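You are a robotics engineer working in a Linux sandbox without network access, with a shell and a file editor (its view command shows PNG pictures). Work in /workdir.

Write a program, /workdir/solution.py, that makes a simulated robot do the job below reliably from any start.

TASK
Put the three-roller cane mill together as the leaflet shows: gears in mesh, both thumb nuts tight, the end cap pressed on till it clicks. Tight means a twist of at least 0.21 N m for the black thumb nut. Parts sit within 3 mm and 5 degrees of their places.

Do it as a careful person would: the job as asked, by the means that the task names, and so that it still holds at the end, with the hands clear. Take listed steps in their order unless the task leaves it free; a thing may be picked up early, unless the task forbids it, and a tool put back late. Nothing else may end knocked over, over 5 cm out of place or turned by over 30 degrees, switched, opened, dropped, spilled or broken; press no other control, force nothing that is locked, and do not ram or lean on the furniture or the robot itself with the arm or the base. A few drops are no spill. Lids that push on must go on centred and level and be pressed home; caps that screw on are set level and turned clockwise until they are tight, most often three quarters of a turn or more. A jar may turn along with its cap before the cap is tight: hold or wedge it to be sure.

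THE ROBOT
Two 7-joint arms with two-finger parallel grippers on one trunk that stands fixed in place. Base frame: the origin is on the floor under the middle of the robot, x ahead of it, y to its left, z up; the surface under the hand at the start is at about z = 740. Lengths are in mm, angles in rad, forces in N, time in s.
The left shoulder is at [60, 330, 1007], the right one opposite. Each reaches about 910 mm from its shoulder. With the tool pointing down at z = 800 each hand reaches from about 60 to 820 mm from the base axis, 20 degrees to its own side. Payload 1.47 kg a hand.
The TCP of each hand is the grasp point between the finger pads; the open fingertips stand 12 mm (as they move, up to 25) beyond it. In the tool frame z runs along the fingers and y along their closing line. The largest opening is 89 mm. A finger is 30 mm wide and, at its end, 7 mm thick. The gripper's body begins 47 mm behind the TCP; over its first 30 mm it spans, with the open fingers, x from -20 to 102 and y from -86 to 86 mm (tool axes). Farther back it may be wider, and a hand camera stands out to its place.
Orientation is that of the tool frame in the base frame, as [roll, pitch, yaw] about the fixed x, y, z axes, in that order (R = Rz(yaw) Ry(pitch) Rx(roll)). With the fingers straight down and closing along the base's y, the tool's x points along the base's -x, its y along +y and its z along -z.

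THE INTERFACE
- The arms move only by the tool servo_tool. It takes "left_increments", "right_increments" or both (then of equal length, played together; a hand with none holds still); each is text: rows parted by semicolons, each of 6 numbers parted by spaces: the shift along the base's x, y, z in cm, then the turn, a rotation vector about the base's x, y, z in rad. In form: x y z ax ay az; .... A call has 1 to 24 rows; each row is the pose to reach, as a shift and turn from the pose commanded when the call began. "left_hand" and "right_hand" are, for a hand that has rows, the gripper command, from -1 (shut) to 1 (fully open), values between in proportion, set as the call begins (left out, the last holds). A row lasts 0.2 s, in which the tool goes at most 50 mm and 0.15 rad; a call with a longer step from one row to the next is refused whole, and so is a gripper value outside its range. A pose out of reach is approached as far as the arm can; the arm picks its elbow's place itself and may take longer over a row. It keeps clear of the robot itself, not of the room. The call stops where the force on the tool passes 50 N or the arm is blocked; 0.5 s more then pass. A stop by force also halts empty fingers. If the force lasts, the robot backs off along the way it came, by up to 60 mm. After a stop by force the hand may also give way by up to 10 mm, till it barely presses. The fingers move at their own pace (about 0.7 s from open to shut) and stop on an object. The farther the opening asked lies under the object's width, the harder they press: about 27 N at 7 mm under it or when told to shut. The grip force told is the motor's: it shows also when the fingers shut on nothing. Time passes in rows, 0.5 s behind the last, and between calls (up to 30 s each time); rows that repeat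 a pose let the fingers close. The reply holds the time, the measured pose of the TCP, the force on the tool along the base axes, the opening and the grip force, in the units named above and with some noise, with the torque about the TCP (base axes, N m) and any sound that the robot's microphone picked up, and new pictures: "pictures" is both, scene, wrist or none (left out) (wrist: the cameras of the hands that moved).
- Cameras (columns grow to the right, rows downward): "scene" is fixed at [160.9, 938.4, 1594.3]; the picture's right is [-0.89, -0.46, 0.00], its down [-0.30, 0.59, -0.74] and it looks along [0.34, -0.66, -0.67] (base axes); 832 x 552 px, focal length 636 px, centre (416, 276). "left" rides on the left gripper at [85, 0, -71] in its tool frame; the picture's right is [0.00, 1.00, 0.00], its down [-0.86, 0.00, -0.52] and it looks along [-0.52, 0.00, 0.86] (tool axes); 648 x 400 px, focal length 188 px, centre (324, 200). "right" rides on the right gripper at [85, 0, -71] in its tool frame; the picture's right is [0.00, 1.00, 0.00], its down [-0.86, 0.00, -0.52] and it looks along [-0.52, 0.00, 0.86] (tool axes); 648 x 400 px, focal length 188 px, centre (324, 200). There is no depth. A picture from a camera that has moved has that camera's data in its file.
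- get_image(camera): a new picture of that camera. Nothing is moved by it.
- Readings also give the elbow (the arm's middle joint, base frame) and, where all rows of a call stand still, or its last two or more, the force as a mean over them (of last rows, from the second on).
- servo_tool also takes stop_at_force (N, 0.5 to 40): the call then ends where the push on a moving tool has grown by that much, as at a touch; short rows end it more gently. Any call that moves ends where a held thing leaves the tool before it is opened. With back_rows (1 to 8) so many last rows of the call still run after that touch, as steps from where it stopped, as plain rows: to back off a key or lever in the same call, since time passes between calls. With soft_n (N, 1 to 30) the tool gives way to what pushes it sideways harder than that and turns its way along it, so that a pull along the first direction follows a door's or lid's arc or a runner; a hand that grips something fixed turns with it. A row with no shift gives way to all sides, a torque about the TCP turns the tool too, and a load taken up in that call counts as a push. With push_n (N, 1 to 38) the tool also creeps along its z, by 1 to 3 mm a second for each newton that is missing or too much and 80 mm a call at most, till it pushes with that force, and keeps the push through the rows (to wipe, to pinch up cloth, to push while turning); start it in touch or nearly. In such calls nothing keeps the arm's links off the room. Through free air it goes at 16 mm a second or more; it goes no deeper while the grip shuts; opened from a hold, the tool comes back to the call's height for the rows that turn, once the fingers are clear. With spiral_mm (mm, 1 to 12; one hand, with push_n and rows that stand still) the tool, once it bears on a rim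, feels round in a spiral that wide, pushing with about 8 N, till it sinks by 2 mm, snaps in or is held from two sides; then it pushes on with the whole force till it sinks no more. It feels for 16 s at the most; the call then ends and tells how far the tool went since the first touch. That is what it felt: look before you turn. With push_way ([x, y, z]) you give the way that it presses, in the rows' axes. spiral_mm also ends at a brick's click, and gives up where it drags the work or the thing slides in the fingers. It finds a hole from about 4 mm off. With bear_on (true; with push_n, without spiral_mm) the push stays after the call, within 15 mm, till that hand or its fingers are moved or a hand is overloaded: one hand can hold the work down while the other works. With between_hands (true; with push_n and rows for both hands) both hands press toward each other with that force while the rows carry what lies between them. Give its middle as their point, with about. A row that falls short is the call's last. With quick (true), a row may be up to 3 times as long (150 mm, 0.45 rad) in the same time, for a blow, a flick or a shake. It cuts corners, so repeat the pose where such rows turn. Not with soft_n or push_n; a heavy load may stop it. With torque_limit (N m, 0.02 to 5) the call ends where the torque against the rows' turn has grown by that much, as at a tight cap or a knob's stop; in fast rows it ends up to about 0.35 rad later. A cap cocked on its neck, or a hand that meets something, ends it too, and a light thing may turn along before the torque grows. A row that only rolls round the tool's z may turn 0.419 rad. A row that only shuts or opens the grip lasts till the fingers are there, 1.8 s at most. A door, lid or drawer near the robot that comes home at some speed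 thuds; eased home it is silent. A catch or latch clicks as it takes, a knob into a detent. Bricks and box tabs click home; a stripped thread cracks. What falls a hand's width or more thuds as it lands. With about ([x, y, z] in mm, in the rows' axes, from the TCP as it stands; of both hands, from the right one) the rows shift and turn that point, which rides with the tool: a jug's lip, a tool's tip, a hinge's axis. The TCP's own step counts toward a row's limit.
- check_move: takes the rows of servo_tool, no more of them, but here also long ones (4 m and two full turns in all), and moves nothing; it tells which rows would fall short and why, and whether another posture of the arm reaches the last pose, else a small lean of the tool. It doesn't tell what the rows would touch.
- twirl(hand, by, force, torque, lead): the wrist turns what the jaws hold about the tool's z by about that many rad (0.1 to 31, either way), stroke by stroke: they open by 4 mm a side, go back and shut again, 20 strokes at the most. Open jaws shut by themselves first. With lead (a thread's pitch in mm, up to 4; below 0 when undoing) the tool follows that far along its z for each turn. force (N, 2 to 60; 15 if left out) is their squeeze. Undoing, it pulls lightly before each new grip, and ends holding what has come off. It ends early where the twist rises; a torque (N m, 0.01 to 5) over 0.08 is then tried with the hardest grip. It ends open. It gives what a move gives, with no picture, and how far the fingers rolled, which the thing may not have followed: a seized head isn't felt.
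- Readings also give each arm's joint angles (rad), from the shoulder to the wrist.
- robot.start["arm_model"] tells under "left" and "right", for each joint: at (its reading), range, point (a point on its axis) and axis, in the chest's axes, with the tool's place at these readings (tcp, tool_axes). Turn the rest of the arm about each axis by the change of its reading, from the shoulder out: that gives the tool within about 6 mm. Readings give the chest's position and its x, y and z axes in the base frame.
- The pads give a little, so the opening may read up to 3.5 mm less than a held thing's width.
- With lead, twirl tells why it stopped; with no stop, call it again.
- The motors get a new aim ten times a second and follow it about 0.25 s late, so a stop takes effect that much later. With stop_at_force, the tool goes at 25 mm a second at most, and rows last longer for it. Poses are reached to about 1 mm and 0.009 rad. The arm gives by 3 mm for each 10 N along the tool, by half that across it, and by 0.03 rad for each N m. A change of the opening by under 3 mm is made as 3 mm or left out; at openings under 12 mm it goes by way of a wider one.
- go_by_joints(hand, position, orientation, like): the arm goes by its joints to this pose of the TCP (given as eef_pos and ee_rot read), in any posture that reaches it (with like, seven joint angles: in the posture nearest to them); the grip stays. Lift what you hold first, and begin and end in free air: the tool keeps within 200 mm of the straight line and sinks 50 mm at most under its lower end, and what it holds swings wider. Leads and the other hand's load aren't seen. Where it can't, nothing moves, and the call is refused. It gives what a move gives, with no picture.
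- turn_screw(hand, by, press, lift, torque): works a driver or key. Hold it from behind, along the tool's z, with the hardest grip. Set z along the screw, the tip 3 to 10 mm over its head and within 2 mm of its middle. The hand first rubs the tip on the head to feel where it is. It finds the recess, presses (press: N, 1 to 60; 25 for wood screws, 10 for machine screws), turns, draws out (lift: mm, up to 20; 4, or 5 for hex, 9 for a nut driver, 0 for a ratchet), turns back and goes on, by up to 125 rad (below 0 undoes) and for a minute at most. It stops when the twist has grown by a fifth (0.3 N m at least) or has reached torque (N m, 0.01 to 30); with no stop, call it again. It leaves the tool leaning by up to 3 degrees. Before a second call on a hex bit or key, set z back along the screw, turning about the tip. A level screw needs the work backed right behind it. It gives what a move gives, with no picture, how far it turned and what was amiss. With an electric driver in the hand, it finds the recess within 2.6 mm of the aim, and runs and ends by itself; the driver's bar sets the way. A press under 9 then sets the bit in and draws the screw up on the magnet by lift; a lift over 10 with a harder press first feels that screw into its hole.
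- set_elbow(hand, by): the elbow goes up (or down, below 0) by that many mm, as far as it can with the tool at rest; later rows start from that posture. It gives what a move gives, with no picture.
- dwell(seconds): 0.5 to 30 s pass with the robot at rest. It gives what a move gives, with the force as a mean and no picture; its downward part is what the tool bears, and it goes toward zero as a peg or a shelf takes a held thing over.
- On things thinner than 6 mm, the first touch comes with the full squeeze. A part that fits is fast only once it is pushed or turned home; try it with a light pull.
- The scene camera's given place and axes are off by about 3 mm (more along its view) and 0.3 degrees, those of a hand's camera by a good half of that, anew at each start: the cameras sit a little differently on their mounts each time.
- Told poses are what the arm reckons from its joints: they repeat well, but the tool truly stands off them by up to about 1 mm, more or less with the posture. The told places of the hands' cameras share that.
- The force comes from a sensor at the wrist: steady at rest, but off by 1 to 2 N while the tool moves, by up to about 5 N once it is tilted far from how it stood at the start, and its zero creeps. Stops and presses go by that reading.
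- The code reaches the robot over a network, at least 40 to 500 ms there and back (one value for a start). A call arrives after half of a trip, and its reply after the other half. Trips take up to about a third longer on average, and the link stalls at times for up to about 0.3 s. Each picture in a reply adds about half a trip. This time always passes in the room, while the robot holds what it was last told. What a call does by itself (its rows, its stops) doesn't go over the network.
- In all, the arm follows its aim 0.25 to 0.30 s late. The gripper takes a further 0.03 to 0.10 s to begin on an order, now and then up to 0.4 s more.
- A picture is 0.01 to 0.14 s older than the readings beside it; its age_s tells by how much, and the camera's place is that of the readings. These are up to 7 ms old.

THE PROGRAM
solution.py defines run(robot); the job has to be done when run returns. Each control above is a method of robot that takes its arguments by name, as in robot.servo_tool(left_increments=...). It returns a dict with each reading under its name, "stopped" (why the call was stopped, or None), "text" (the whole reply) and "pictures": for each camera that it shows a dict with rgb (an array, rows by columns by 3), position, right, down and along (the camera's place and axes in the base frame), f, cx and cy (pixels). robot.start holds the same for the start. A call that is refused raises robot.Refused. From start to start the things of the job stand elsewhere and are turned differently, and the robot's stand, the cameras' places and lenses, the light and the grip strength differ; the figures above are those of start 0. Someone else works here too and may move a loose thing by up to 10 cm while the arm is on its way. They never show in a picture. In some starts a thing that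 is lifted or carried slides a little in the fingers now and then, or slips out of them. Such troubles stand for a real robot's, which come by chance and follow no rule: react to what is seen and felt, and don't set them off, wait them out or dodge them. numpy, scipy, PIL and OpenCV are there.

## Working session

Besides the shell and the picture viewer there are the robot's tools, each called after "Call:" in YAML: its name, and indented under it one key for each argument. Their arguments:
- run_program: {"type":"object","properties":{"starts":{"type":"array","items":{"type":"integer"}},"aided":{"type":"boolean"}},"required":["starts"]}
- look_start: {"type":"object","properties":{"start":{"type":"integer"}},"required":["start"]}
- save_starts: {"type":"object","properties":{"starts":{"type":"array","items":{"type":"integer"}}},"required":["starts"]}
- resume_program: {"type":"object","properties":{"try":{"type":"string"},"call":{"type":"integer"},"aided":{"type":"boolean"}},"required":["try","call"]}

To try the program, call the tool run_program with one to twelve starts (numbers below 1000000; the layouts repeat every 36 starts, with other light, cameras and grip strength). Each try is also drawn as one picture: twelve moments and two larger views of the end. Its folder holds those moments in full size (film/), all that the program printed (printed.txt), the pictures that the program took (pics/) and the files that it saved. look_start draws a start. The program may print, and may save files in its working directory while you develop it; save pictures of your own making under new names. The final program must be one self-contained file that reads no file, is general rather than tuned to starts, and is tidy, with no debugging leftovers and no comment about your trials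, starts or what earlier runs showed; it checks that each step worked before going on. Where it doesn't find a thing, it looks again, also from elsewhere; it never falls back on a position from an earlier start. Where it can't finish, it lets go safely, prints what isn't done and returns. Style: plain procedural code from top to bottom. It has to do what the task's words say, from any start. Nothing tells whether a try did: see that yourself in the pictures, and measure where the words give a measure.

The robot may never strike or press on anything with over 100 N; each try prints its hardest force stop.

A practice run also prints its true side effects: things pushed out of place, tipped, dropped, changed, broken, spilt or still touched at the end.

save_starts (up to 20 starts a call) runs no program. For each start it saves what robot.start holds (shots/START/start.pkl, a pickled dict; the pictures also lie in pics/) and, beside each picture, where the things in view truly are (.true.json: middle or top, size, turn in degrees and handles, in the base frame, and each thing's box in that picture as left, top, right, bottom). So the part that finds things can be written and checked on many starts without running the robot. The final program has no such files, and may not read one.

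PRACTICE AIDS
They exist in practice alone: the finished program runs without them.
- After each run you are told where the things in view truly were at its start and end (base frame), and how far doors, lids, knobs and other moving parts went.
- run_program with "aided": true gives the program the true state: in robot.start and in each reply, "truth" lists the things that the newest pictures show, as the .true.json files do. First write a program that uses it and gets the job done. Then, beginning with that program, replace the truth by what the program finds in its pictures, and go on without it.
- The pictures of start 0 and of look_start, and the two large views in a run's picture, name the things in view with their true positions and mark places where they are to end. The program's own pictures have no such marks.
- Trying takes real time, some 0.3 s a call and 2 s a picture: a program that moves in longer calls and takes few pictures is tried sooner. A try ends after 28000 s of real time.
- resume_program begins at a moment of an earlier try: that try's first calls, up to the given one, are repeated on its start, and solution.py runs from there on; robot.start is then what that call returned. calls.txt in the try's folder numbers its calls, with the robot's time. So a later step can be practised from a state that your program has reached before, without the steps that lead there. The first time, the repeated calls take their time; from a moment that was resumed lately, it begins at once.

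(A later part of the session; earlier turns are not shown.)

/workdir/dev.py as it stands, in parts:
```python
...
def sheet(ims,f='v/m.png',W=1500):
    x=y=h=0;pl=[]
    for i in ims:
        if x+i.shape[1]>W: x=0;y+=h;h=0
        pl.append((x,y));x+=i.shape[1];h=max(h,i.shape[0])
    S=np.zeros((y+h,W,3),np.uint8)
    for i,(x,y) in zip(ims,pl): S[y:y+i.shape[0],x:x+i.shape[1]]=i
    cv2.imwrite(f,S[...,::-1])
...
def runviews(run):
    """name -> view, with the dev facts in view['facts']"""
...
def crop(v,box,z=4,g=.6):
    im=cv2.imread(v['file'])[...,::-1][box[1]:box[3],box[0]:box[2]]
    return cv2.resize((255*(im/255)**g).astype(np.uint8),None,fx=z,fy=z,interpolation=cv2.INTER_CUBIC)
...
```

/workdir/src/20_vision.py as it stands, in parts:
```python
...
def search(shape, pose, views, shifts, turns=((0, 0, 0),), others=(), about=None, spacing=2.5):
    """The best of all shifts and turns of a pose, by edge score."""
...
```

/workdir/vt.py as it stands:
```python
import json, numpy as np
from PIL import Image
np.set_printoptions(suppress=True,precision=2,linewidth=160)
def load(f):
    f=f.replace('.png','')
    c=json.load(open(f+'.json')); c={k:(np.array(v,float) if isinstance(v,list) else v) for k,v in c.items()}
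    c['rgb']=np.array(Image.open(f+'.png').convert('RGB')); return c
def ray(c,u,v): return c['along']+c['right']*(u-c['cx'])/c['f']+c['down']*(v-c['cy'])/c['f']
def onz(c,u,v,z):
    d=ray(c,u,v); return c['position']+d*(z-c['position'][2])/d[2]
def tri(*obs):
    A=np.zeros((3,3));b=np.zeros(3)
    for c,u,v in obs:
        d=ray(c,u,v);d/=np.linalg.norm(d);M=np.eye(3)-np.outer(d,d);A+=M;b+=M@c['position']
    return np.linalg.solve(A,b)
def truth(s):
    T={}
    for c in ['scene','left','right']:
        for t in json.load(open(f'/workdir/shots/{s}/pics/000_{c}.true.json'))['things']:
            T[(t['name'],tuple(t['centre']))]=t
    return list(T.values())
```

```bash
cd /workdir; ./lg 015_start11 . 200 | sed -n '/STEP pale/,$p' | sed -n '/ 10[0-9]\.\| 11[0-9]\.\| 12[0-9]\./p' | head -24; ./lg 015_start4 'STEP|TROUBLE' 150; ./lg 015_start9 'STEP|TROUBLE' 150
```

```text
  81.7 #37 mill <506.0 127.2 739.7|-0.0 0.0 -89.8> moved [0.04,0.14,-0.05] share 0.69 edges 0.58
  84.2 #39 mill <506.0 127.0 739.7|-0.0 0.0 -89.8> moved [0.01,-0.19,-0.04] share 0.68 edges 0.60
 101.8 #46 L 37 <638.5 525.5 889.4|-179.9 22.4 87.5> err [-0.13,0.14,-0.41] F [0.0,0.2,-0.2] op 59.10 0.00  
 101.8 #47 view 1 pale roller <641.6 571.7 764.1|2.6 89.2 90.3> [1.93,-0.29,5.56] like 0.59 0.75
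 104.7 #48 L 8 <644.3 626.4 821.7|179.9 23.5 87.7> err [0.52,-0.05,0.42] F [-0.3,0.1,-0.4] op 59.10 0.00  
 104.7 #49 view 2 pale roller <641.7 571.7 762.7|1.4 88.3 88.7> [0.15,-0.05,-1.42] like 0.43 0.44
 108.4 #50 L 14 <644.5 626.5 770.7|-179.8 22.5 87.3> err [0.23,0.23,0.02] F [-0.2,0.0,0.0] op 59.10 0.00  
 109.4 #51 L 2 <644.2 626.5 770.7|179.9 22.3 87.2> err [-0.07,0.23,0.02] F [0.1,0.2,-0.1] op 45.20 23.80  
 110.6 #52 L 3 <643.9 626.5 782.8|179.9 22.1 87.2> err [-0.3,0.0,0.1] F [-0.4,-0.1,-3.1] op 45.20 23.20  
 118.2 #54 L 29 <639.3 162.3 837.6|179.4 -66.0 75.4> err [0.86,0.51,2.52] F [-0.5,1.0,4.6] op 37.20 1.80  
 118.2 #55 TROUBLE the pale roller slipped out of the fingers
 118.9 #56 L 7 <639.6 162.8 838.9|178.8 -65.9 75.9> err [0.3,0.5,-58.7] F [0.5,0.4,2.9] op 36.40 0.60 stopped in row 1 (left hand): the held thing left the tool; the commanded pose is now the measured
 124.2 #57 L 23 <349.8 529.2 1066.7|179.9 -0.1 34.4> err [-0.2,-0.6,-0.3] F [0.0,-0.3,-0.3] op 36.40 0.00  
 127.9 #58 R 15 <570.0 -129.7 1059.9|179.9 -14.3 0.0> err [0.0,0.3,-0.1] F [0.1,-0.1,0.4] op 88.80 0.10  
 135.4 #61 L 15 <539.8 109.9 1060.0|-179.9 -14.3 -0.1> err [-0.2,-0.1,0.0] F [-0.1,0.4,-0.3] op 36.40 0.00  
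 140.6 #66 mill <506.9 124.5 740.7|-0.0 0.0 -89.7> moved [0.85,-2.5,0.99] share 0.62 edges 0.56
 160.0 #71 R 8 <627.9 115.0 821.5|179.9 23.9 -96.6> err [0.96,-0.19,-0.33] F [0.0,0.2,-0.2] op 60.10 0.10  
 163.8 #73 R 14 <626.7 115.7 772.0|-179.9 22.2 -96.7> err [-0.1,-0.08,1.01] F [-0.3,0.2,-0.2] op 60.10 0.00  
 164.8 #74 R 2 <626.8 115.7 771.7|-179.9 22.2 -96.7> err [0.0,-0.08,0.71] F [-0.2,0.1,1.4] op 45.60 22.30  
 166.0 #75 R 3 <626.5 116.1 782.1|-180.0 22.0 -96.6> err [-0.3,0.4,-1.6] F [-0.4,0.4,-3.3] op 45.60 22.60  
 201.1 #92 mill <505.4 126.0 739.6|-0.0 0.0 -89.6> moved [-1.49,1.57,-1.02] share 0.68 edges 0.56
 204.4 #94 mill <505.2 125.9 739.7|-0.0 0.0 -89.7> moved [-0.17,-0.1,0.06] share 0.68 edges 0.58
 225.8 #108 mill <506.3 126.0 739.6|-0.0 0.0 -89.6> moved [1.09,0.08,-0.12] share 0.84 edges 0.63
 228.2 #110 mill <505.7 125.7 740.0|-0.0 0.0 -89.9> moved [-0.57,-0.29,0.38] share 0.70 edges 0.59
  27.5 #12 STEP dark roller 0 cost 0.03 left 0.00 <483.0 388.5 739.6|-0.0 -0.0 -0.0>
  71.8 #30 STEP pale roller -48 cost 2.87 left 2.00 <816.1 506.2 740.1|-0.0 0.0 -0.0>
  99.4 #46 STEP pale roller 48 cost 15.35 left 5.15 <578.2 490.0 762.6|0.6 89.2 -176.7>
 134.3 #61 STEP pale roller 48 cost 0.07 left 0.00 <469.3 482.9 741.9|0.0 -0.2 15.0>
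 179.8 #79 STEP pillar -118 cost 0.00 left 0.00 <618.5 620.7 740.1|0.0 -0.0 -0.0>
 213.0 #97 TROUBLE no pillar is found that a hand can take
 235.2 #108 TROUBLE no pillar is found that a hand can take
 269.5 #128 STEP pillar 118 cost 2.89 left 2.00 <846.7 416.2 740.2|-0.0 0.0 0.0>
 306.9 #146 STEP plate 0 cost 0.45 left 0.00 <366.8 316.6 739.2|-0.0 -0.0 91.5>
 346.2 #168 STEP bush 0 cost 0.03 left 0.00 <459.2 161.4 739.5|0.0 -0.0 0.0>
 375.0 #185 STEP bush -48 cost 0.03 left 0.00 <481.9 621.8 740.8|0.0 -0.0 0.0>
 403.2 #201 STEP bush 48 cost 0.02 left 0.00 <483.3 232.6 738.8|-0.0 -0.0 0.0>
 427.8 #217 STEP nut -118 cost 1.19 left 0.00 <580.4 9.5 739.5|0.0 0.0 0.0>
 609.1 #240 STEP nut 118 cost 1.25 right 0.00 <723.5 -96.8 739.2|-0.0 -0.0 0.0>
 816.0 #268 STEP gear -48 cost 0.30 left 0.00 <727.5 203.7 737.7|0.0 0.0 11.6>
 858.0 #289 STEP gear 48 cost 0.40 left 0.00 <708.5 67.0 738.1|-0.0 -0.0 36.9>
 896.5 #310 STEP gear 0 cost 12.10 right 2.00 <807.5 -157.9 740.3|0.0 -0.0 7.4>
 924.9 #324 STEP gear 0 cost 0.40 left 0.00 <484.5 -14.3 740.6|0.1 -0.1 -0.1>
 967.4 #345 STEP crank 0 cost 3.85 left 0.00 <371.8 10.4 739.3|0.0 4.6 45.0>
1012.6 #366 STEP cap 0 cost 9.02 right 0.00 <692.2 -163.2 740.1|-0.0 -0.0 0.0>
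1025.0 #371 TROUBLE the cap is not where it was
1042.7 #381 STEP cap 0 cost 9.04 right 0.00 <599.5 -197.9 739.5|-0.0 0.0 0.0>
1065.3 #390 TROUBLE the right arm fell short
  27.8 #12 STEP dark roller 0 cost 14.42 left 4.80 <658.6 465.4 763.1|1.3 88.3 -159.4>
  68.3 #26 STEP dark roller 0 cost 0.04 left 0.00 <562.3 428.9 738.4|-0.0 0.0 -15.0>
  81.5 #34 TROUBLE the left arm was stopped on its way
 100.6 #44 STEP dark roller 0 cost 0.02 left 0.00 <564.3 432.3 739.6|0.0 -0.0 -0.0>
 128.2 #60 STEP pale roller -48 cost 0.04 left 0.00 <536.8 538.5 739.7|-0.0 -0.0 -0.0>
 154.4 #76 STEP pale roller 48 cost 0.02 left 0.00 <407.1 439.9 739.5|0.0 -0.0 -0.0>
 168.7 #84 TROUBLE the left arm was stopped on its way
 190.3 #95 STEP pale roller 48 cost 15.19 right 4.80 <395.2 438.2 762.1|1.3 89.1 -156.1>
 209.0 #98 TROUBLE the right arm fell short
 244.8 #118 STEP pale roller 48 cost 15.41 right 4.80 <396.7 437.7 763.5|178.9 89.3 21.0>
 261.0 #121 TROUBLE the right arm fell short
 280.1 #131 STEP pale roller 48 cost 15.38 right 4.80 <395.5 437.8 761.9|1.9 89.5 -156.4>
 294.8 #134 TROUBLE the right arm fell short
```

```bash
cd /workdir; python - <<'E'
from dev import *
V=runviews('015_start11')
ims=[crop(V[k],(0,0,648,400),1.15,.8) for k in (49,55)]
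V=runviews('015_start8'); print(sorted(V)[-30:])
ims+=[crop(V[k],(0,0,648,400),1.15,.8) for k in sorted(V) if 205<k<222][1:3]
sheet(ims)
E
./lg 015_start8 . 160 | sed -n '/^ 61[0-9]/,/^ 64/p' | head -20; sed -n 50,57p runs/015_start11/calls.txt
```

```text
[166, 168, 170, 175, 177, 182, 184, 186, 191, 193, 205, 208, 210, 217, 220, 222, 224, 227, 229, 231, 234, 236, 238, 240, 242, 244, 247, 250, 252, 254]
 612.6 #206 L 11 <350.1 530.3 1066.7|-179.9 -0.1 34.4> err [0.1,0.3,-0.1] F [0.3,-0.2,0.6] op 44.90 0.10  
 617.7 #207 R 20 <634.2 -53.3 824.8|179.8 0.2 0.0> err [-0.15,-0.33,0.5] F [-0.4,0.0,-0.3] op 45.60 0.00  
 617.7 #208 view 1 nut <719.9 -51.7 739.0|0.0 -0.0 0.0> [0.98,0.41,-0.68] like 0.80 0.92
 620.9 #209 R 6 <720.3 -51.2 793.2|-180.0 -14.5 14.8> err [0.14,0.4,-0.16] F [-0.3,0.0,-0.4] op 45.60 0.00  
 620.9 #210 view 2 nut <719.8 -51.8 739.3|0.0 -0.0 15.0> [-0.17,-0.12,0.27] like 0.72 0.84
 624.1 #211 R 8 <719.4 -51.8 769.3|-180.0 -14.5 15.3> err [-0.59,-0.07,0.22] F [-0.5,0.0,0.0] op 45.60 0.00  
 626.0 #212 R 2 <720.6 -51.4 769.1|179.9 -14.1 14.8> err [0.61,0.33,0.02] F [-0.3,0.4,2.0] op 30.90 27.50  
 627.5 #213 R 3 <720.1 -51.7 780.5|179.9 -14.0 14.8> err [-0.5,-0.3,-0.6] F [-0.4,0.1,-0.4] op 30.90 27.50  
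 632.4 #214 R 21 <355.9 139.3 908.1|179.9 -14.6 60.1> err [0.48,0.49,98.28] F [-0.8,0.8,0.1] op 23.10 0.00 stopped in row 18 (right hand): the held thing left t
 632.4 #214 TROUBLE the right arm was stopped on its way
 634.8 #215 R 7 <355.7 139.4 968.5|-180.0 -14.5 60.2> err [-0.2,0.1,0.4] F [-0.8,0.8,0.2] op 23.10 0.00  
 638.1 #216 R 11 <570.4 -130.6 1060.5|179.8 -14.6 0.0> err [0.4,-0.6,0.5] F [-0.5,-0.3,-0.4] op 23.10 0.10  
 642.7 #218 R 15 <349.7 -529.1 1066.2|180.0 0.4 -34.9> err [-0.3,0.9,-0.6] F [0.0,-0.3,-0.1] op 23.10 0.00  
50 108.4 s servo_tool
51 109.4 s servo_tool
52 110.6 s servo_tool
53 116.5 s servo_tool
54 118.2 s servo_tool
55 118.4 s get_image
56 118.9 s servo_tool
57 124.2 s servo_tool
```

View /workdir/v/m.png

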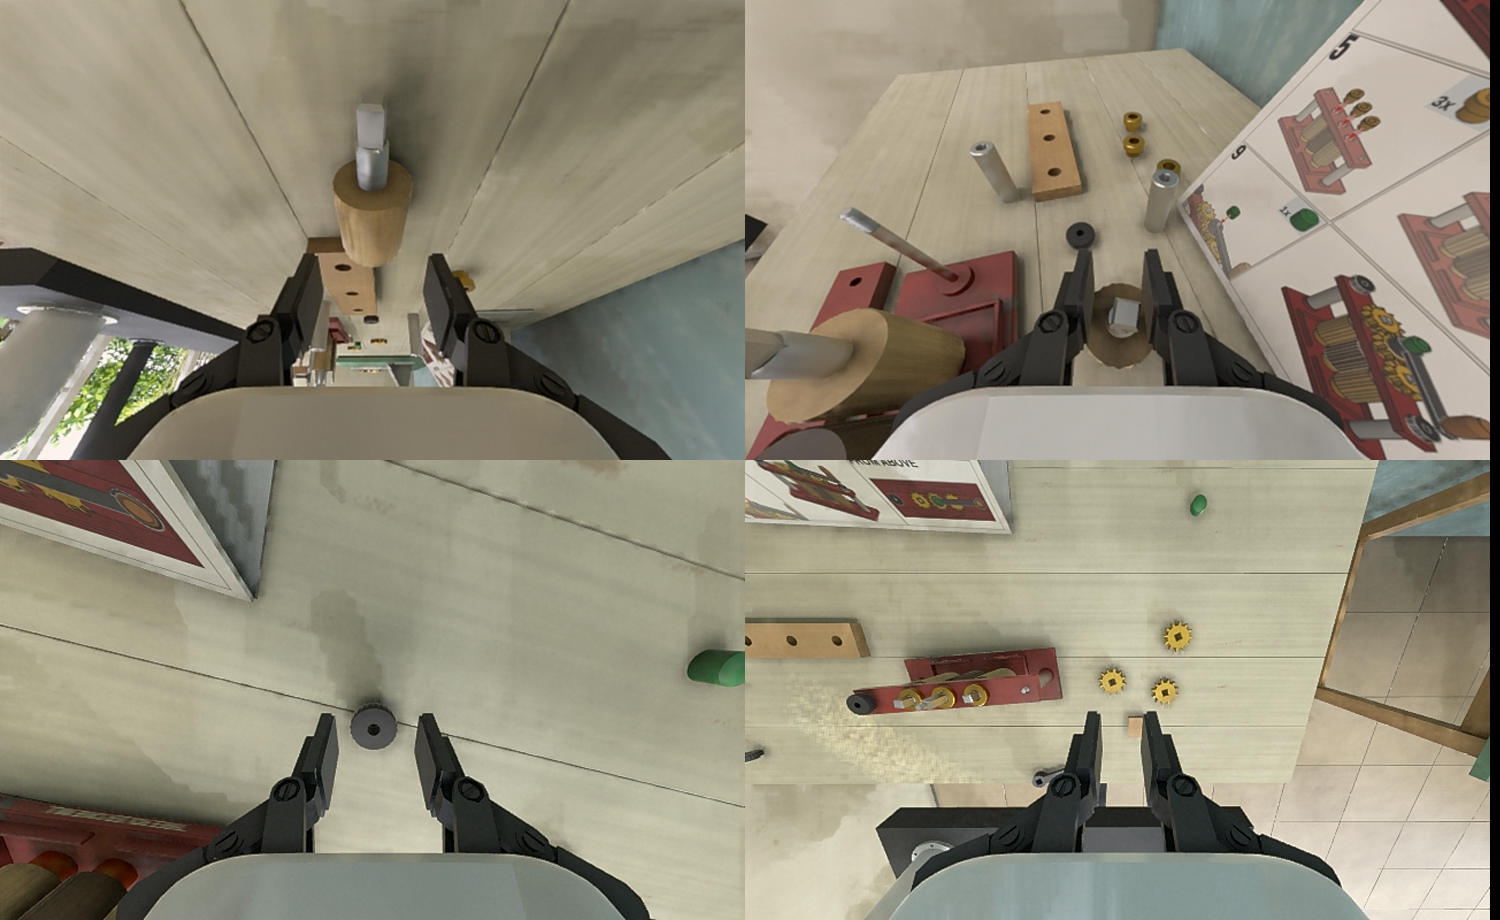

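```bash
cd /workdir; for r in 4 6 8 9 11 12; do echo == $r; ./lg 015_start$r 'review|not where' 120 | head -5; python - <<E
import re
L=open('runs/015_start$r/log.txt').read().split('\n')
print('LOWER',[ (m.group(1)[:3],float(m.group(2))) for l in L for m in [re.search(r'LOWER (\D+) \[.*, (\S+)\]',l)] if m])
print('held',[(m.group(1)[:3],m.group(2),m.group(3),m.group(4)) for l in L for m in [re.search(r'held (\D+) change \[(\S+), \S+, \S+\] \[\S+, (\S+), \S+\].*edges (\S+)',l)] if m and (abs(float(m.group(2)))>1.6 or abs(float(m.group(3)))>1.2 or float(m.group(4))<.3)])
E
done; ./lg 015_start11 'STEP|TROUBLE' 120
```

```text
== 4
1025.0 #371 TROUBLE the cap is not where it was
LOWER [('dar', 10.82), ('pal', 1.62), ('pal', 6.07), ('pil', 0.26), ('pil', 6.2), ('pla', 13.09), ('bus', 1.04), ('bus', 1.02), ('bus', 0.21), ('gea', -2.59), ('gea', -0.9), ('gea', -3.06), ('gea', 0.04), ('gea', 5.69), ('gea', 0.7), ('cra', -2.74), ('cra', 0.16)]
== 6
 964.3 #295 review crank 0.23 <427.2 4.9 738.7|-0.0 -0.6 -100.7>
LOWER [('dar', 9.54), ('pal', 15.26), ('pal', 3.16), ('pal', 8.37), ('pil', 94.4), ('pil', 93.83), ('pla', 21.6), ('bus', 15.71), ('bus', 16.44), ('bus', 3.35), ('bus', 12.97), ('gea', -3.14), ('gea', 0.16), ('gea', -3.42), ('gea', 0.19), ('gea', -3.51), ('gea', -0.12), ('cra', -2.57), ('cra', 1.54)]
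== 8
 277.9 #122 TROUBLE the bush is not where it was
LOWER [('dar', -0.07), ('pal', 7.59), ('pal', 2.54), ('pil', 0.14), ('pil', 1.54), ('pla', 21.34), ('bus', 0.74), ('bus', 0.94), ('bus', 0.52)]
== 9
  45.2 #14 review pale roller 0.29 <536.2 537.8 740.1|-0.0 -0.0 0.0>
 132.7 #62 review pale roller 0.18 <407.1 439.9 739.5|0.0 -0.0 -0.0>
LOWER [('dar', 0.19), ('pal', 0.36)]
== 11
LOWER [('dar', -0.24), ('pal', -0.45), ('pal', 2.06), ('pil', 5.94), ('pil', -0.17)]
== 12
  46.4 #14 review pale roller 0.14 <692.0 626.7 740.3|-0.0 0.0 -0.0>
LOWER [('dar', 6.44), ('pal', 1.01), ('pal', 0.43), ('pil', 5.52), ('pil', 0.82), ('pla', 20.57), ('bus', 0.86), ('bus', 11.22), ('bus', 12.26), ('gea', -2.87), ('gea', 0.42), ('gea', 7.17), ('gea', 0.46), ('gea', -3.24), ('gea', 0.66), ('cra', -2.14), ('cra', 1.03)]
  28.1 #12 STEP dark roller 0 cost 0.15 left 0.00 <467.1 472.8 739.6|-0.0 -0.0 -0.0>
  64.8 #28 STEP pale roller -48 cost 0.05 left 0.00 <491.5 544.7 739.4|-0.0 0.0 -0.0>
  90.9 #44 STEP pale roller 48 cost 16.00 left 5.15 <639.7 572.0 758.6|1.2 88.3 88.8>
 118.2 #55 TROUBLE the pale roller slipped out of the fingers
 140.6 #66 STEP pale roller 48 cost 14.89 right 5.15 <633.3 170.9 761.8|-0.1 89.7 -97.0>
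 179.3 #82 STEP pale roller 48 cost 0.17 left 0.00 <482.1 -86.8 742.3|-0.1 -0.3 29.8>
 211.0 #99 STEP pillar -118 cost 0.07 left 0.00 <546.4 354.7 740.1|0.0 -0.0 -0.0>
 245.6 #117 STEP pillar 118 cost 0.03 left 0.00 <710.8 265.2 740.1|-0.0 0.0 0.0>
 258.6 #125 TROUBLE the left arm was stopped on its way
 281.9 #136 STEP pillar 118 cost 0.02 left 0.00 <637.0 162.5 740.4|0.0 -0.0 -0.0>
 317.5 #154 TROUBLE no plate is found that a hand can take
 342.2 #165 TROUBLE no plate is found that a hand can take
 378.6 #185 TROUBLE no plate is found that a hand can take
 403.6 #196 TROUBLE no plate is found that a hand can takeTraceback (most recent call last):
  File "<stdin>", line 4, in <module>
ValueError: could not convert string to float: '[0.55]'
Traceback (most recent call last):
  File "<stdin>", line 4, in <module>
ValueError: could not convert string to float: '[0.61]'
Traceback (most recent call last):
  File "<stdin>", line 4, in <module>
ValueError: could not convert string to float: '[0.58]'
Traceback (most recent call last):
  File "<stdin>", line 4, in <module>
ValueError: could not convert string to float: '[0.5]'
Traceback (most recent call last):
  File "<stdin>", line 4, in <module>
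ValueError: could not convert string to float: '[0.57]'
Traceback (most recent call last):
  File "<stdin>", line 4, in <module>
ValueError: could not convert string to float: '[0.53]'
```

```bash
cd /workdir; ./lg 015_start6 ' held .* change|LOWER|PUSH|SPIRAL|NUT touch|PULL|CAP' 120 | sed 's/share/s/; s/edges/e/' | cut -c8- | head -90
```

```text
#21 held dark roller change [1.86,0.52,-0.02] [-0.45,1.25,0.0] s 0.72 e [0.65]
#23 held dark roller change [0.11,0.32,-0.01] [-0.16,0.09,0.0] s 0.71 e [0.61]
#25 LOWER dark roller [0.31,-0.74,9.54]
#26 PUSH [-0.72,-0.55,0.14]
#57 held pale roller change [3.28,0.03,0.01] [-0.22,1.07,-0.0] s 0.61 e [0.5]
#59 held pale roller change [0.15,0.09,0.01] [-0.17,0.1,-0.0] s 0.63 e [0.5]
#61 LOWER pale roller [-0.07,-0.13,15.26]
#62 PUSH [1.33,-0.73,14.96]
#63 SPIRAL [1.2,-3.59,3.2]
#65 LOWER pale roller [0.84,-2.72,3.16]
#66 PUSH [1.52,-3.06,3.16]
#67 SPIRAL [1.2,-3.09,1.56]
#82 held pale roller change [4.28,0.03,-0.65] [-0.13,-0.71,-0.0] s 0.54 e [0.48]
#95 held pale roller change [2.42,0.92,-0.01] [-0.37,1.04,-0.0] s 0.63 e [0.58]
#97 held pale roller change [0.01,0.24,-0.04] [-0.06,0.01,-0.0] s 0.64 e [0.57]
#99 LOWER pale roller [-0.91,0.97,8.37]
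#100 PUSH [-0.47,0.4,0.08]
#112 held pillar change [1.58,0.42,-0.02] [-0.45,0.01,0.0] s 0.83 e [0.63]
#114 held pillar change [0.05,0.14,-0.03] [-0.17,0.01,0.0] s 0.81 e [0.6]
#116 LOWER pillar [0.18,-0.74,94.4]
#117 PUSH [-0.54,-0.97,85.4]
#119 SPIRAL [-0.41,-0.43,0.6]
#131 held pillar change [1.27,0.48,-0.01] [-0.43,0.24,0.0] s 0.73 e [0.58]
#133 held pillar change [0.06,0.14,-0.04] [-0.18,0.04,-0.0] s 0.77 e [0.59]
#135 LOWER pillar [0.07,-0.2,93.83]
#136 PUSH [-0.39,-0.15,84.73]
#138 SPIRAL [-0.1,-0.4,0.23]
#152 held plate change [1.46,0.14,0.01] [-0.16,-0.8,0.0] s 0.65 e [0.67]
#154 held plate change [0.05,0.08,-0.08] [-0.18,0.09,0.0] s 0.65 e [0.67]
#156 LOWER plate [-0.15,0.25,21.6]
#157 PUSH [0.12,-0.1,17.6]
#159 SPIRAL [-1.61,-1.66,2.68]
#171 held bush change [1.08,0.1,-0.04] [0.04,-0.17,-0.0] s 0.79 e [0.64]
#173 held bush change [1.55,0.09,0.07] [-0.0,0.22,-0.0] s 0.50 e [0.48]
#176 LOWER bush [0.95,-0.05,15.71]
#177 PUSH [1.07,-0.2,15.5]
#178 SPIRAL [0.12,-3.34,2.42]
#190 held bush change [0.17,0.03,-0.05] [0.03,-0.23,-0.0] s 0.84 e [0.62]
#192 held bush change [2.12,-0.05,0.11] [0.04,0.24,0.0] s 0.45 e [0.37]
#194 LOWER bush [0.43,0.1,16.44]
#195 PUSH [0.76,0.07,16.44]
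#196 SPIRAL [-1.4,-2.94,3.17]
#198 LOWER bush [-1.29,-2.56,3.35]
#199 PUSH [-0.83,-2.8,3.26]
#200 SPIRAL [-2.64,-3.72,2.55]
#212 held bush change [0.05,0.07,-0.01] [0.01,0.03,0.0] s 0.85 e [0.64]
#214 held bush change [0.04,0.01,-0.02] [-0.0,0.04,-0.0] s 0.84 e [0.61]
#216 LOWER bush [-0.1,-1.2,12.97]
#217 PUSH [0.21,-1.27,12.67]
#218 SPIRAL [-0.17,-0.74,0.87]
#231 held nut change [0.28,0.08,0.06] [0.04,0.22,-0.0] s 0.78 e [0.72]
#233 held nut change [0.01,0.01,0.1] [0.09,0.38,-0.0] s 0.82 e [0.7]
#236 NUT touch [-0.03,-0.17,6.22]
#238 PULL [0.0,0.0,0.0] [0.3,-0.1,0.6]
#255 held nut change [0.38,0.11,0.04] [0.01,0.17,0.0] s 0.71 e [0.65]
#257 held nut change [0.07,0.02,0.1] [0.04,0.38,-0.0] s 0.74 e [0.63]
#260 NUT touch [0.76,-1.07,7.01]
#262 PULL [0.0,0.0,0.0] [1.1,-0.6,0.6]
#281 held gear change [1.09,-0.01,0.03] [-0.08,0.05,0.04] s 0.83 e [0.57]
#283 held gear change [-0.02,0.01,0.04] [-0.1,0.08,-0.04] s 0.82 e [0.56]
#285 LOWER gear [0.11,-0.18,-3.14]
#288 LOWER gear [0.16,-0.08,0.16]
#302 held gear change [0.93,0.03,0.03] [-0.05,0.2,0.52] s 0.77 e [0.46]
#304 held gear change [-0.03,0.0,0.04] [-0.08,0.18,0.0] s 0.78 e [0.47]
#306 LOWER gear [0.28,-0.11,-3.42]
#309 LOWER gear [0.22,-0.23,0.19]
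#324 held gear change [1.3,-0.02,0.03] [0.09,0.16,-0.01] s 0.79 e [0.55]
#360 held gear change [0.72,0.02,0.02] [0.03,0.17,0.05] s 0.78 e [0.47]
#362 held gear change [-0.0,0.02,0.02] [0.02,0.1,-0.02] s 0.77 e [0.45]
#364 LOWER gear [-0.53,0.18,-3.51]
#367 LOWER gear [0.51,-0.38,-0.12]
#380 held crank change [-1.13,0.07,0.35] [-0.09,-0.38,0.1] s 0.77 e [0.66]
#382 held crank change [0.15,0.0,-0.2] [-0.09,0.17,0.0] s 0.78 e [0.67]
#384 LOWER crank [0.32,0.08,-2.57]
#387 LOWER crank [0.06,-0.19,1.54]
#399 held cap change [-1.58,-0.02,-0.02] [-0.01,-0.02,-0.0] s 0.74 e [0.53]
#401 held cap change [0.13,-0.04,-0.02] [-0.02,0.01,0.0] s 0.71 e [0.44]
#403 CAP touch [0.58,-0.47,1.82]
#404 CAP push [1.33,-0.25,0.63]
#406 PULL [-1.6,0.1,0.9] [-0.1,0.5,-3.8]
```

```bash
cd /workdir; python - <<'E'
import re,glob,numpy as np
for r in sorted(glob.glob('runs/015*')):
    L=open(r+'/log.txt').read().split('\n')
    for h in ('left','right'):
        Q=np.array([eval(m.group(1)) for l in L if 'follow '+h in l for m in [re.search(r' q (\[[^]]*\])',l)] if m])
        print(r[5:],h,len(Q),'q1',Q[:,0].min(),Q[:,0].max(),'q3',Q[:,2].min(),Q[:,2].max(),'q5',Q[:,4].min(),Q[:,4].max(),'q7',Q[:,6].min(),Q[:,6].max())
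E
grep 'follow right' runs/015_start4/log.txt | sed 's/err.* q/q/' | cut -c1-130 | awk 'NR<12 || NR%4==0'; grep -h -i "go_by_joints\|set_elbow" runs/*/calls.txt | head -3
```

```text
015_start10 left 19 q1 -0.4 0.7 q3 -0.8 0.2 q5 -0.3 0.3 q7 -0.8 0.5
015_start10 right 10 q1 -0.1 0.5 q3 -0.5 0.1 q5 -0.2 0.1 q7 -0.2 0.5
015_start11 left 100 q1 -0.6 1.1 q3 -0.9 0.5 q5 -0.5 0.6 q7 -1.9 2.1
015_start11 right 25 q1 -0.6 0.8 q3 -0.7 0.5 q5 -0.3 0.8 q7 -0.2 2.2
015_start12 left 234 q1 -0.7 2.5 q3 -2.3 0.6 q5 -0.5 0.6 q7 -2.2 2.1
015_start12 right 46 q1 0.0 0.9 q3 -0.6 -0.1 q5 -0.3 0.7 q7 -2.2 1.5
015_start2 left 20 q1 -0.9 0.1 q3 -0.2 0.8 q5 -0.2 0.4 q7 -0.7 0.5
015_start2 right 10 q1 0.1 0.6 q3 -0.6 -0.1 q5 -0.3 0.2 q7 -0.2 0.6
015_start4 left 216 q1 -1.1 0.6 q3 -0.6 0.9 q5 -0.5 1.2 q7 -2.0 2.5
015_start4 right 48 q1 -0.2 3.1 q3 -2.4 0.2 q5 -1.4 0.4 q7 -0.9 2.5
015_start6 left 255 q1 -1.0 0.8 q3 -0.5 0.7 q5 -0.4 1.0 q7 -2.4 2.3
015_start6 right 33 q1 0.0 0.9 q3 -0.7 0.1 q5 -0.3 0.3 q7 -0.6 1.8
015_start8 left 145 q1 -0.6 0.4 q3 -0.3 0.5 q5 -0.2 0.2 q7 -1.7 0.5
015_start8 right 19 q1 0.1 1.0 q3 -0.6 -0.0 q5 -0.3 0.2 q7 -0.2 0.6
015_start9 left 69 q1 -0.9 1.0 q3 -1.4 0.8 q5 -1.1 0.4 q7 -1.1 1.2
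015_start9 right 18 q1 -0.5 1.1 q3 -0.8 0.5 q5 -1.3 0.1 q7 -0.1 1.6
  15.0 #4   follow right 28 <570.4 -130.4 1060.1|-179.8 -14.4 0.0> q [0.6, 0.0, -0.2, 1.8, -0.1, 1.1, 0.4]  
  18.7 #6   follow right 15 <349.6 -529.4 1067.1|179.8 -0.2 -34.5> q [0.1, -0.5, -0.6, 2.2, -0.3, 1.4, 0.3]  
 222.7 #100   follow right 15 <570.0 -129.4 1059.9|180.0 -14.3 -0.2> q [0.6, 0.1, -0.1, 1.8, -0.1, 1.1, 0.5]  
 226.4 #102   follow right 15 <349.7 -530.5 1066.9|179.9 -0.2 -34.2> q [0.1, -0.5, -0.6, 2.2, -0.3, 1.4, 0.3]  
 242.3 #110   follow right 10 <379.8 -199.8 979.8|-179.6 -14.2 -0.2> q [0.5, -0.6, -0.1, 2.6, -0.2, 0.9, 0.5]  
 245.0 #112   follow right 9 <649.7 -300.5 980.0|179.9 -14.2 0.0> q [0.3, 0.2, -0.3, 1.8, 0.1, 0.9, 0.0]  
 247.5 #114   follow right 8 <640.5 -39.4 980.4|179.9 -14.3 34.3> q [0.5, 0.4, -0.1, 1.5, 0.1, 1.0, -0.2]  
 252.1 #116   follow right 19 <349.3 -530.5 1067.0|-179.7 -0.2 -34.5> q [0.0, -0.5, -0.5, 2.2, -0.2, 1.4, 0.2]  
 620.9 #243   follow right 19 <640.4 -74.6 824.0|179.9 0.1 -14.8> q [0.5, 0.7, -0.2, 1.4, 0.1, 1.0, 0.6]  
 623.5 #245   follow right 6 <722.9 -98.2 790.0|-179.8 -0.2 -15.3> q [0.4, 1.1, -0.1, 0.9, 0.1, 1.1, 0.6]  
 625.9 #247   follow right 7 <723.8 -97.1 767.4|179.9 0.1 -14.8> q [0.4, 1.1, -0.1, 0.9, 0.1, 1.1, 0.5]  
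 626.9 #248   follow right 2 <722.9 -97.8 767.1|179.8 0.0 -15.2> q [0.4, 1.1, -0.1, 0.9, 0.1, 1.1, 0.6]  
 636.2 #254   follow right 3 <594.4 74.9 888.0|179.7 0.7 45.8> q [0.6, 0.8, 0.1, 1.1, -0.1, 1.3, -0.1]  
 645.5 #258   follow right 13 <594.2 76.5 881.6|-179.8 0.6 -40.4> q [0.7, 0.8, -0.2, 1.1, 0.1, 1.2, 1.3] stopped in row 11 (right 
 813.1 #266   follow right 22 <350.2 -530.1 1067.4|-179.9 -0.3 -34.0> q [-0.2, -0.5, -0.3, 2.2, -0.1, 1.4, 0.1]  
 913.1 #317   follow right 2 <808.6 -158.0 766.7|-180.0 -28.6 37.5> q [0.2, 1.0, 0.1, 1.2, 0.4, 0.5, -0.8]  
 922.5 #322   follow right 10 <484.6 -14.3 766.8|180.0 -28.6 30.1> q [0.8, 0.4, -0.1, 2.4, 0.2, -0.2, -0.0] stopped in row 10 (rig
1021.8 #368   follow right 16 <608.4 -141.5 826.1|-179.9 -0.1 -14.8> q [2.7, -0.8, -2.2, 1.7, -0.7, 1.0, 1.0]  
1033.6 #375   follow right 15 <350.2 -530.2 1066.8|180.0 -0.3 -34.8> q [0.8, -0.9, -0.9, 2.1, -0.6, 1.7, 0.7]  
1060.4 #388   follow right 2 <600.1 -199.5 767.9|-179.9 0.1 -59.9> q [2.6, -0.8, -2.3, 1.8, -0.8, 0.9, 1.8]  
1068.3 #392   follow right 3 <397.4 123.1 878.1|-179.7 0.2 -46.7> q [3.1, -1.2, -1.6, 1.7, -1.2, 1.5, 2.4]  
1 6.2 s go_by_joints
17 31.9 s go_by_joints
19 38.5 s go_by_joints
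```

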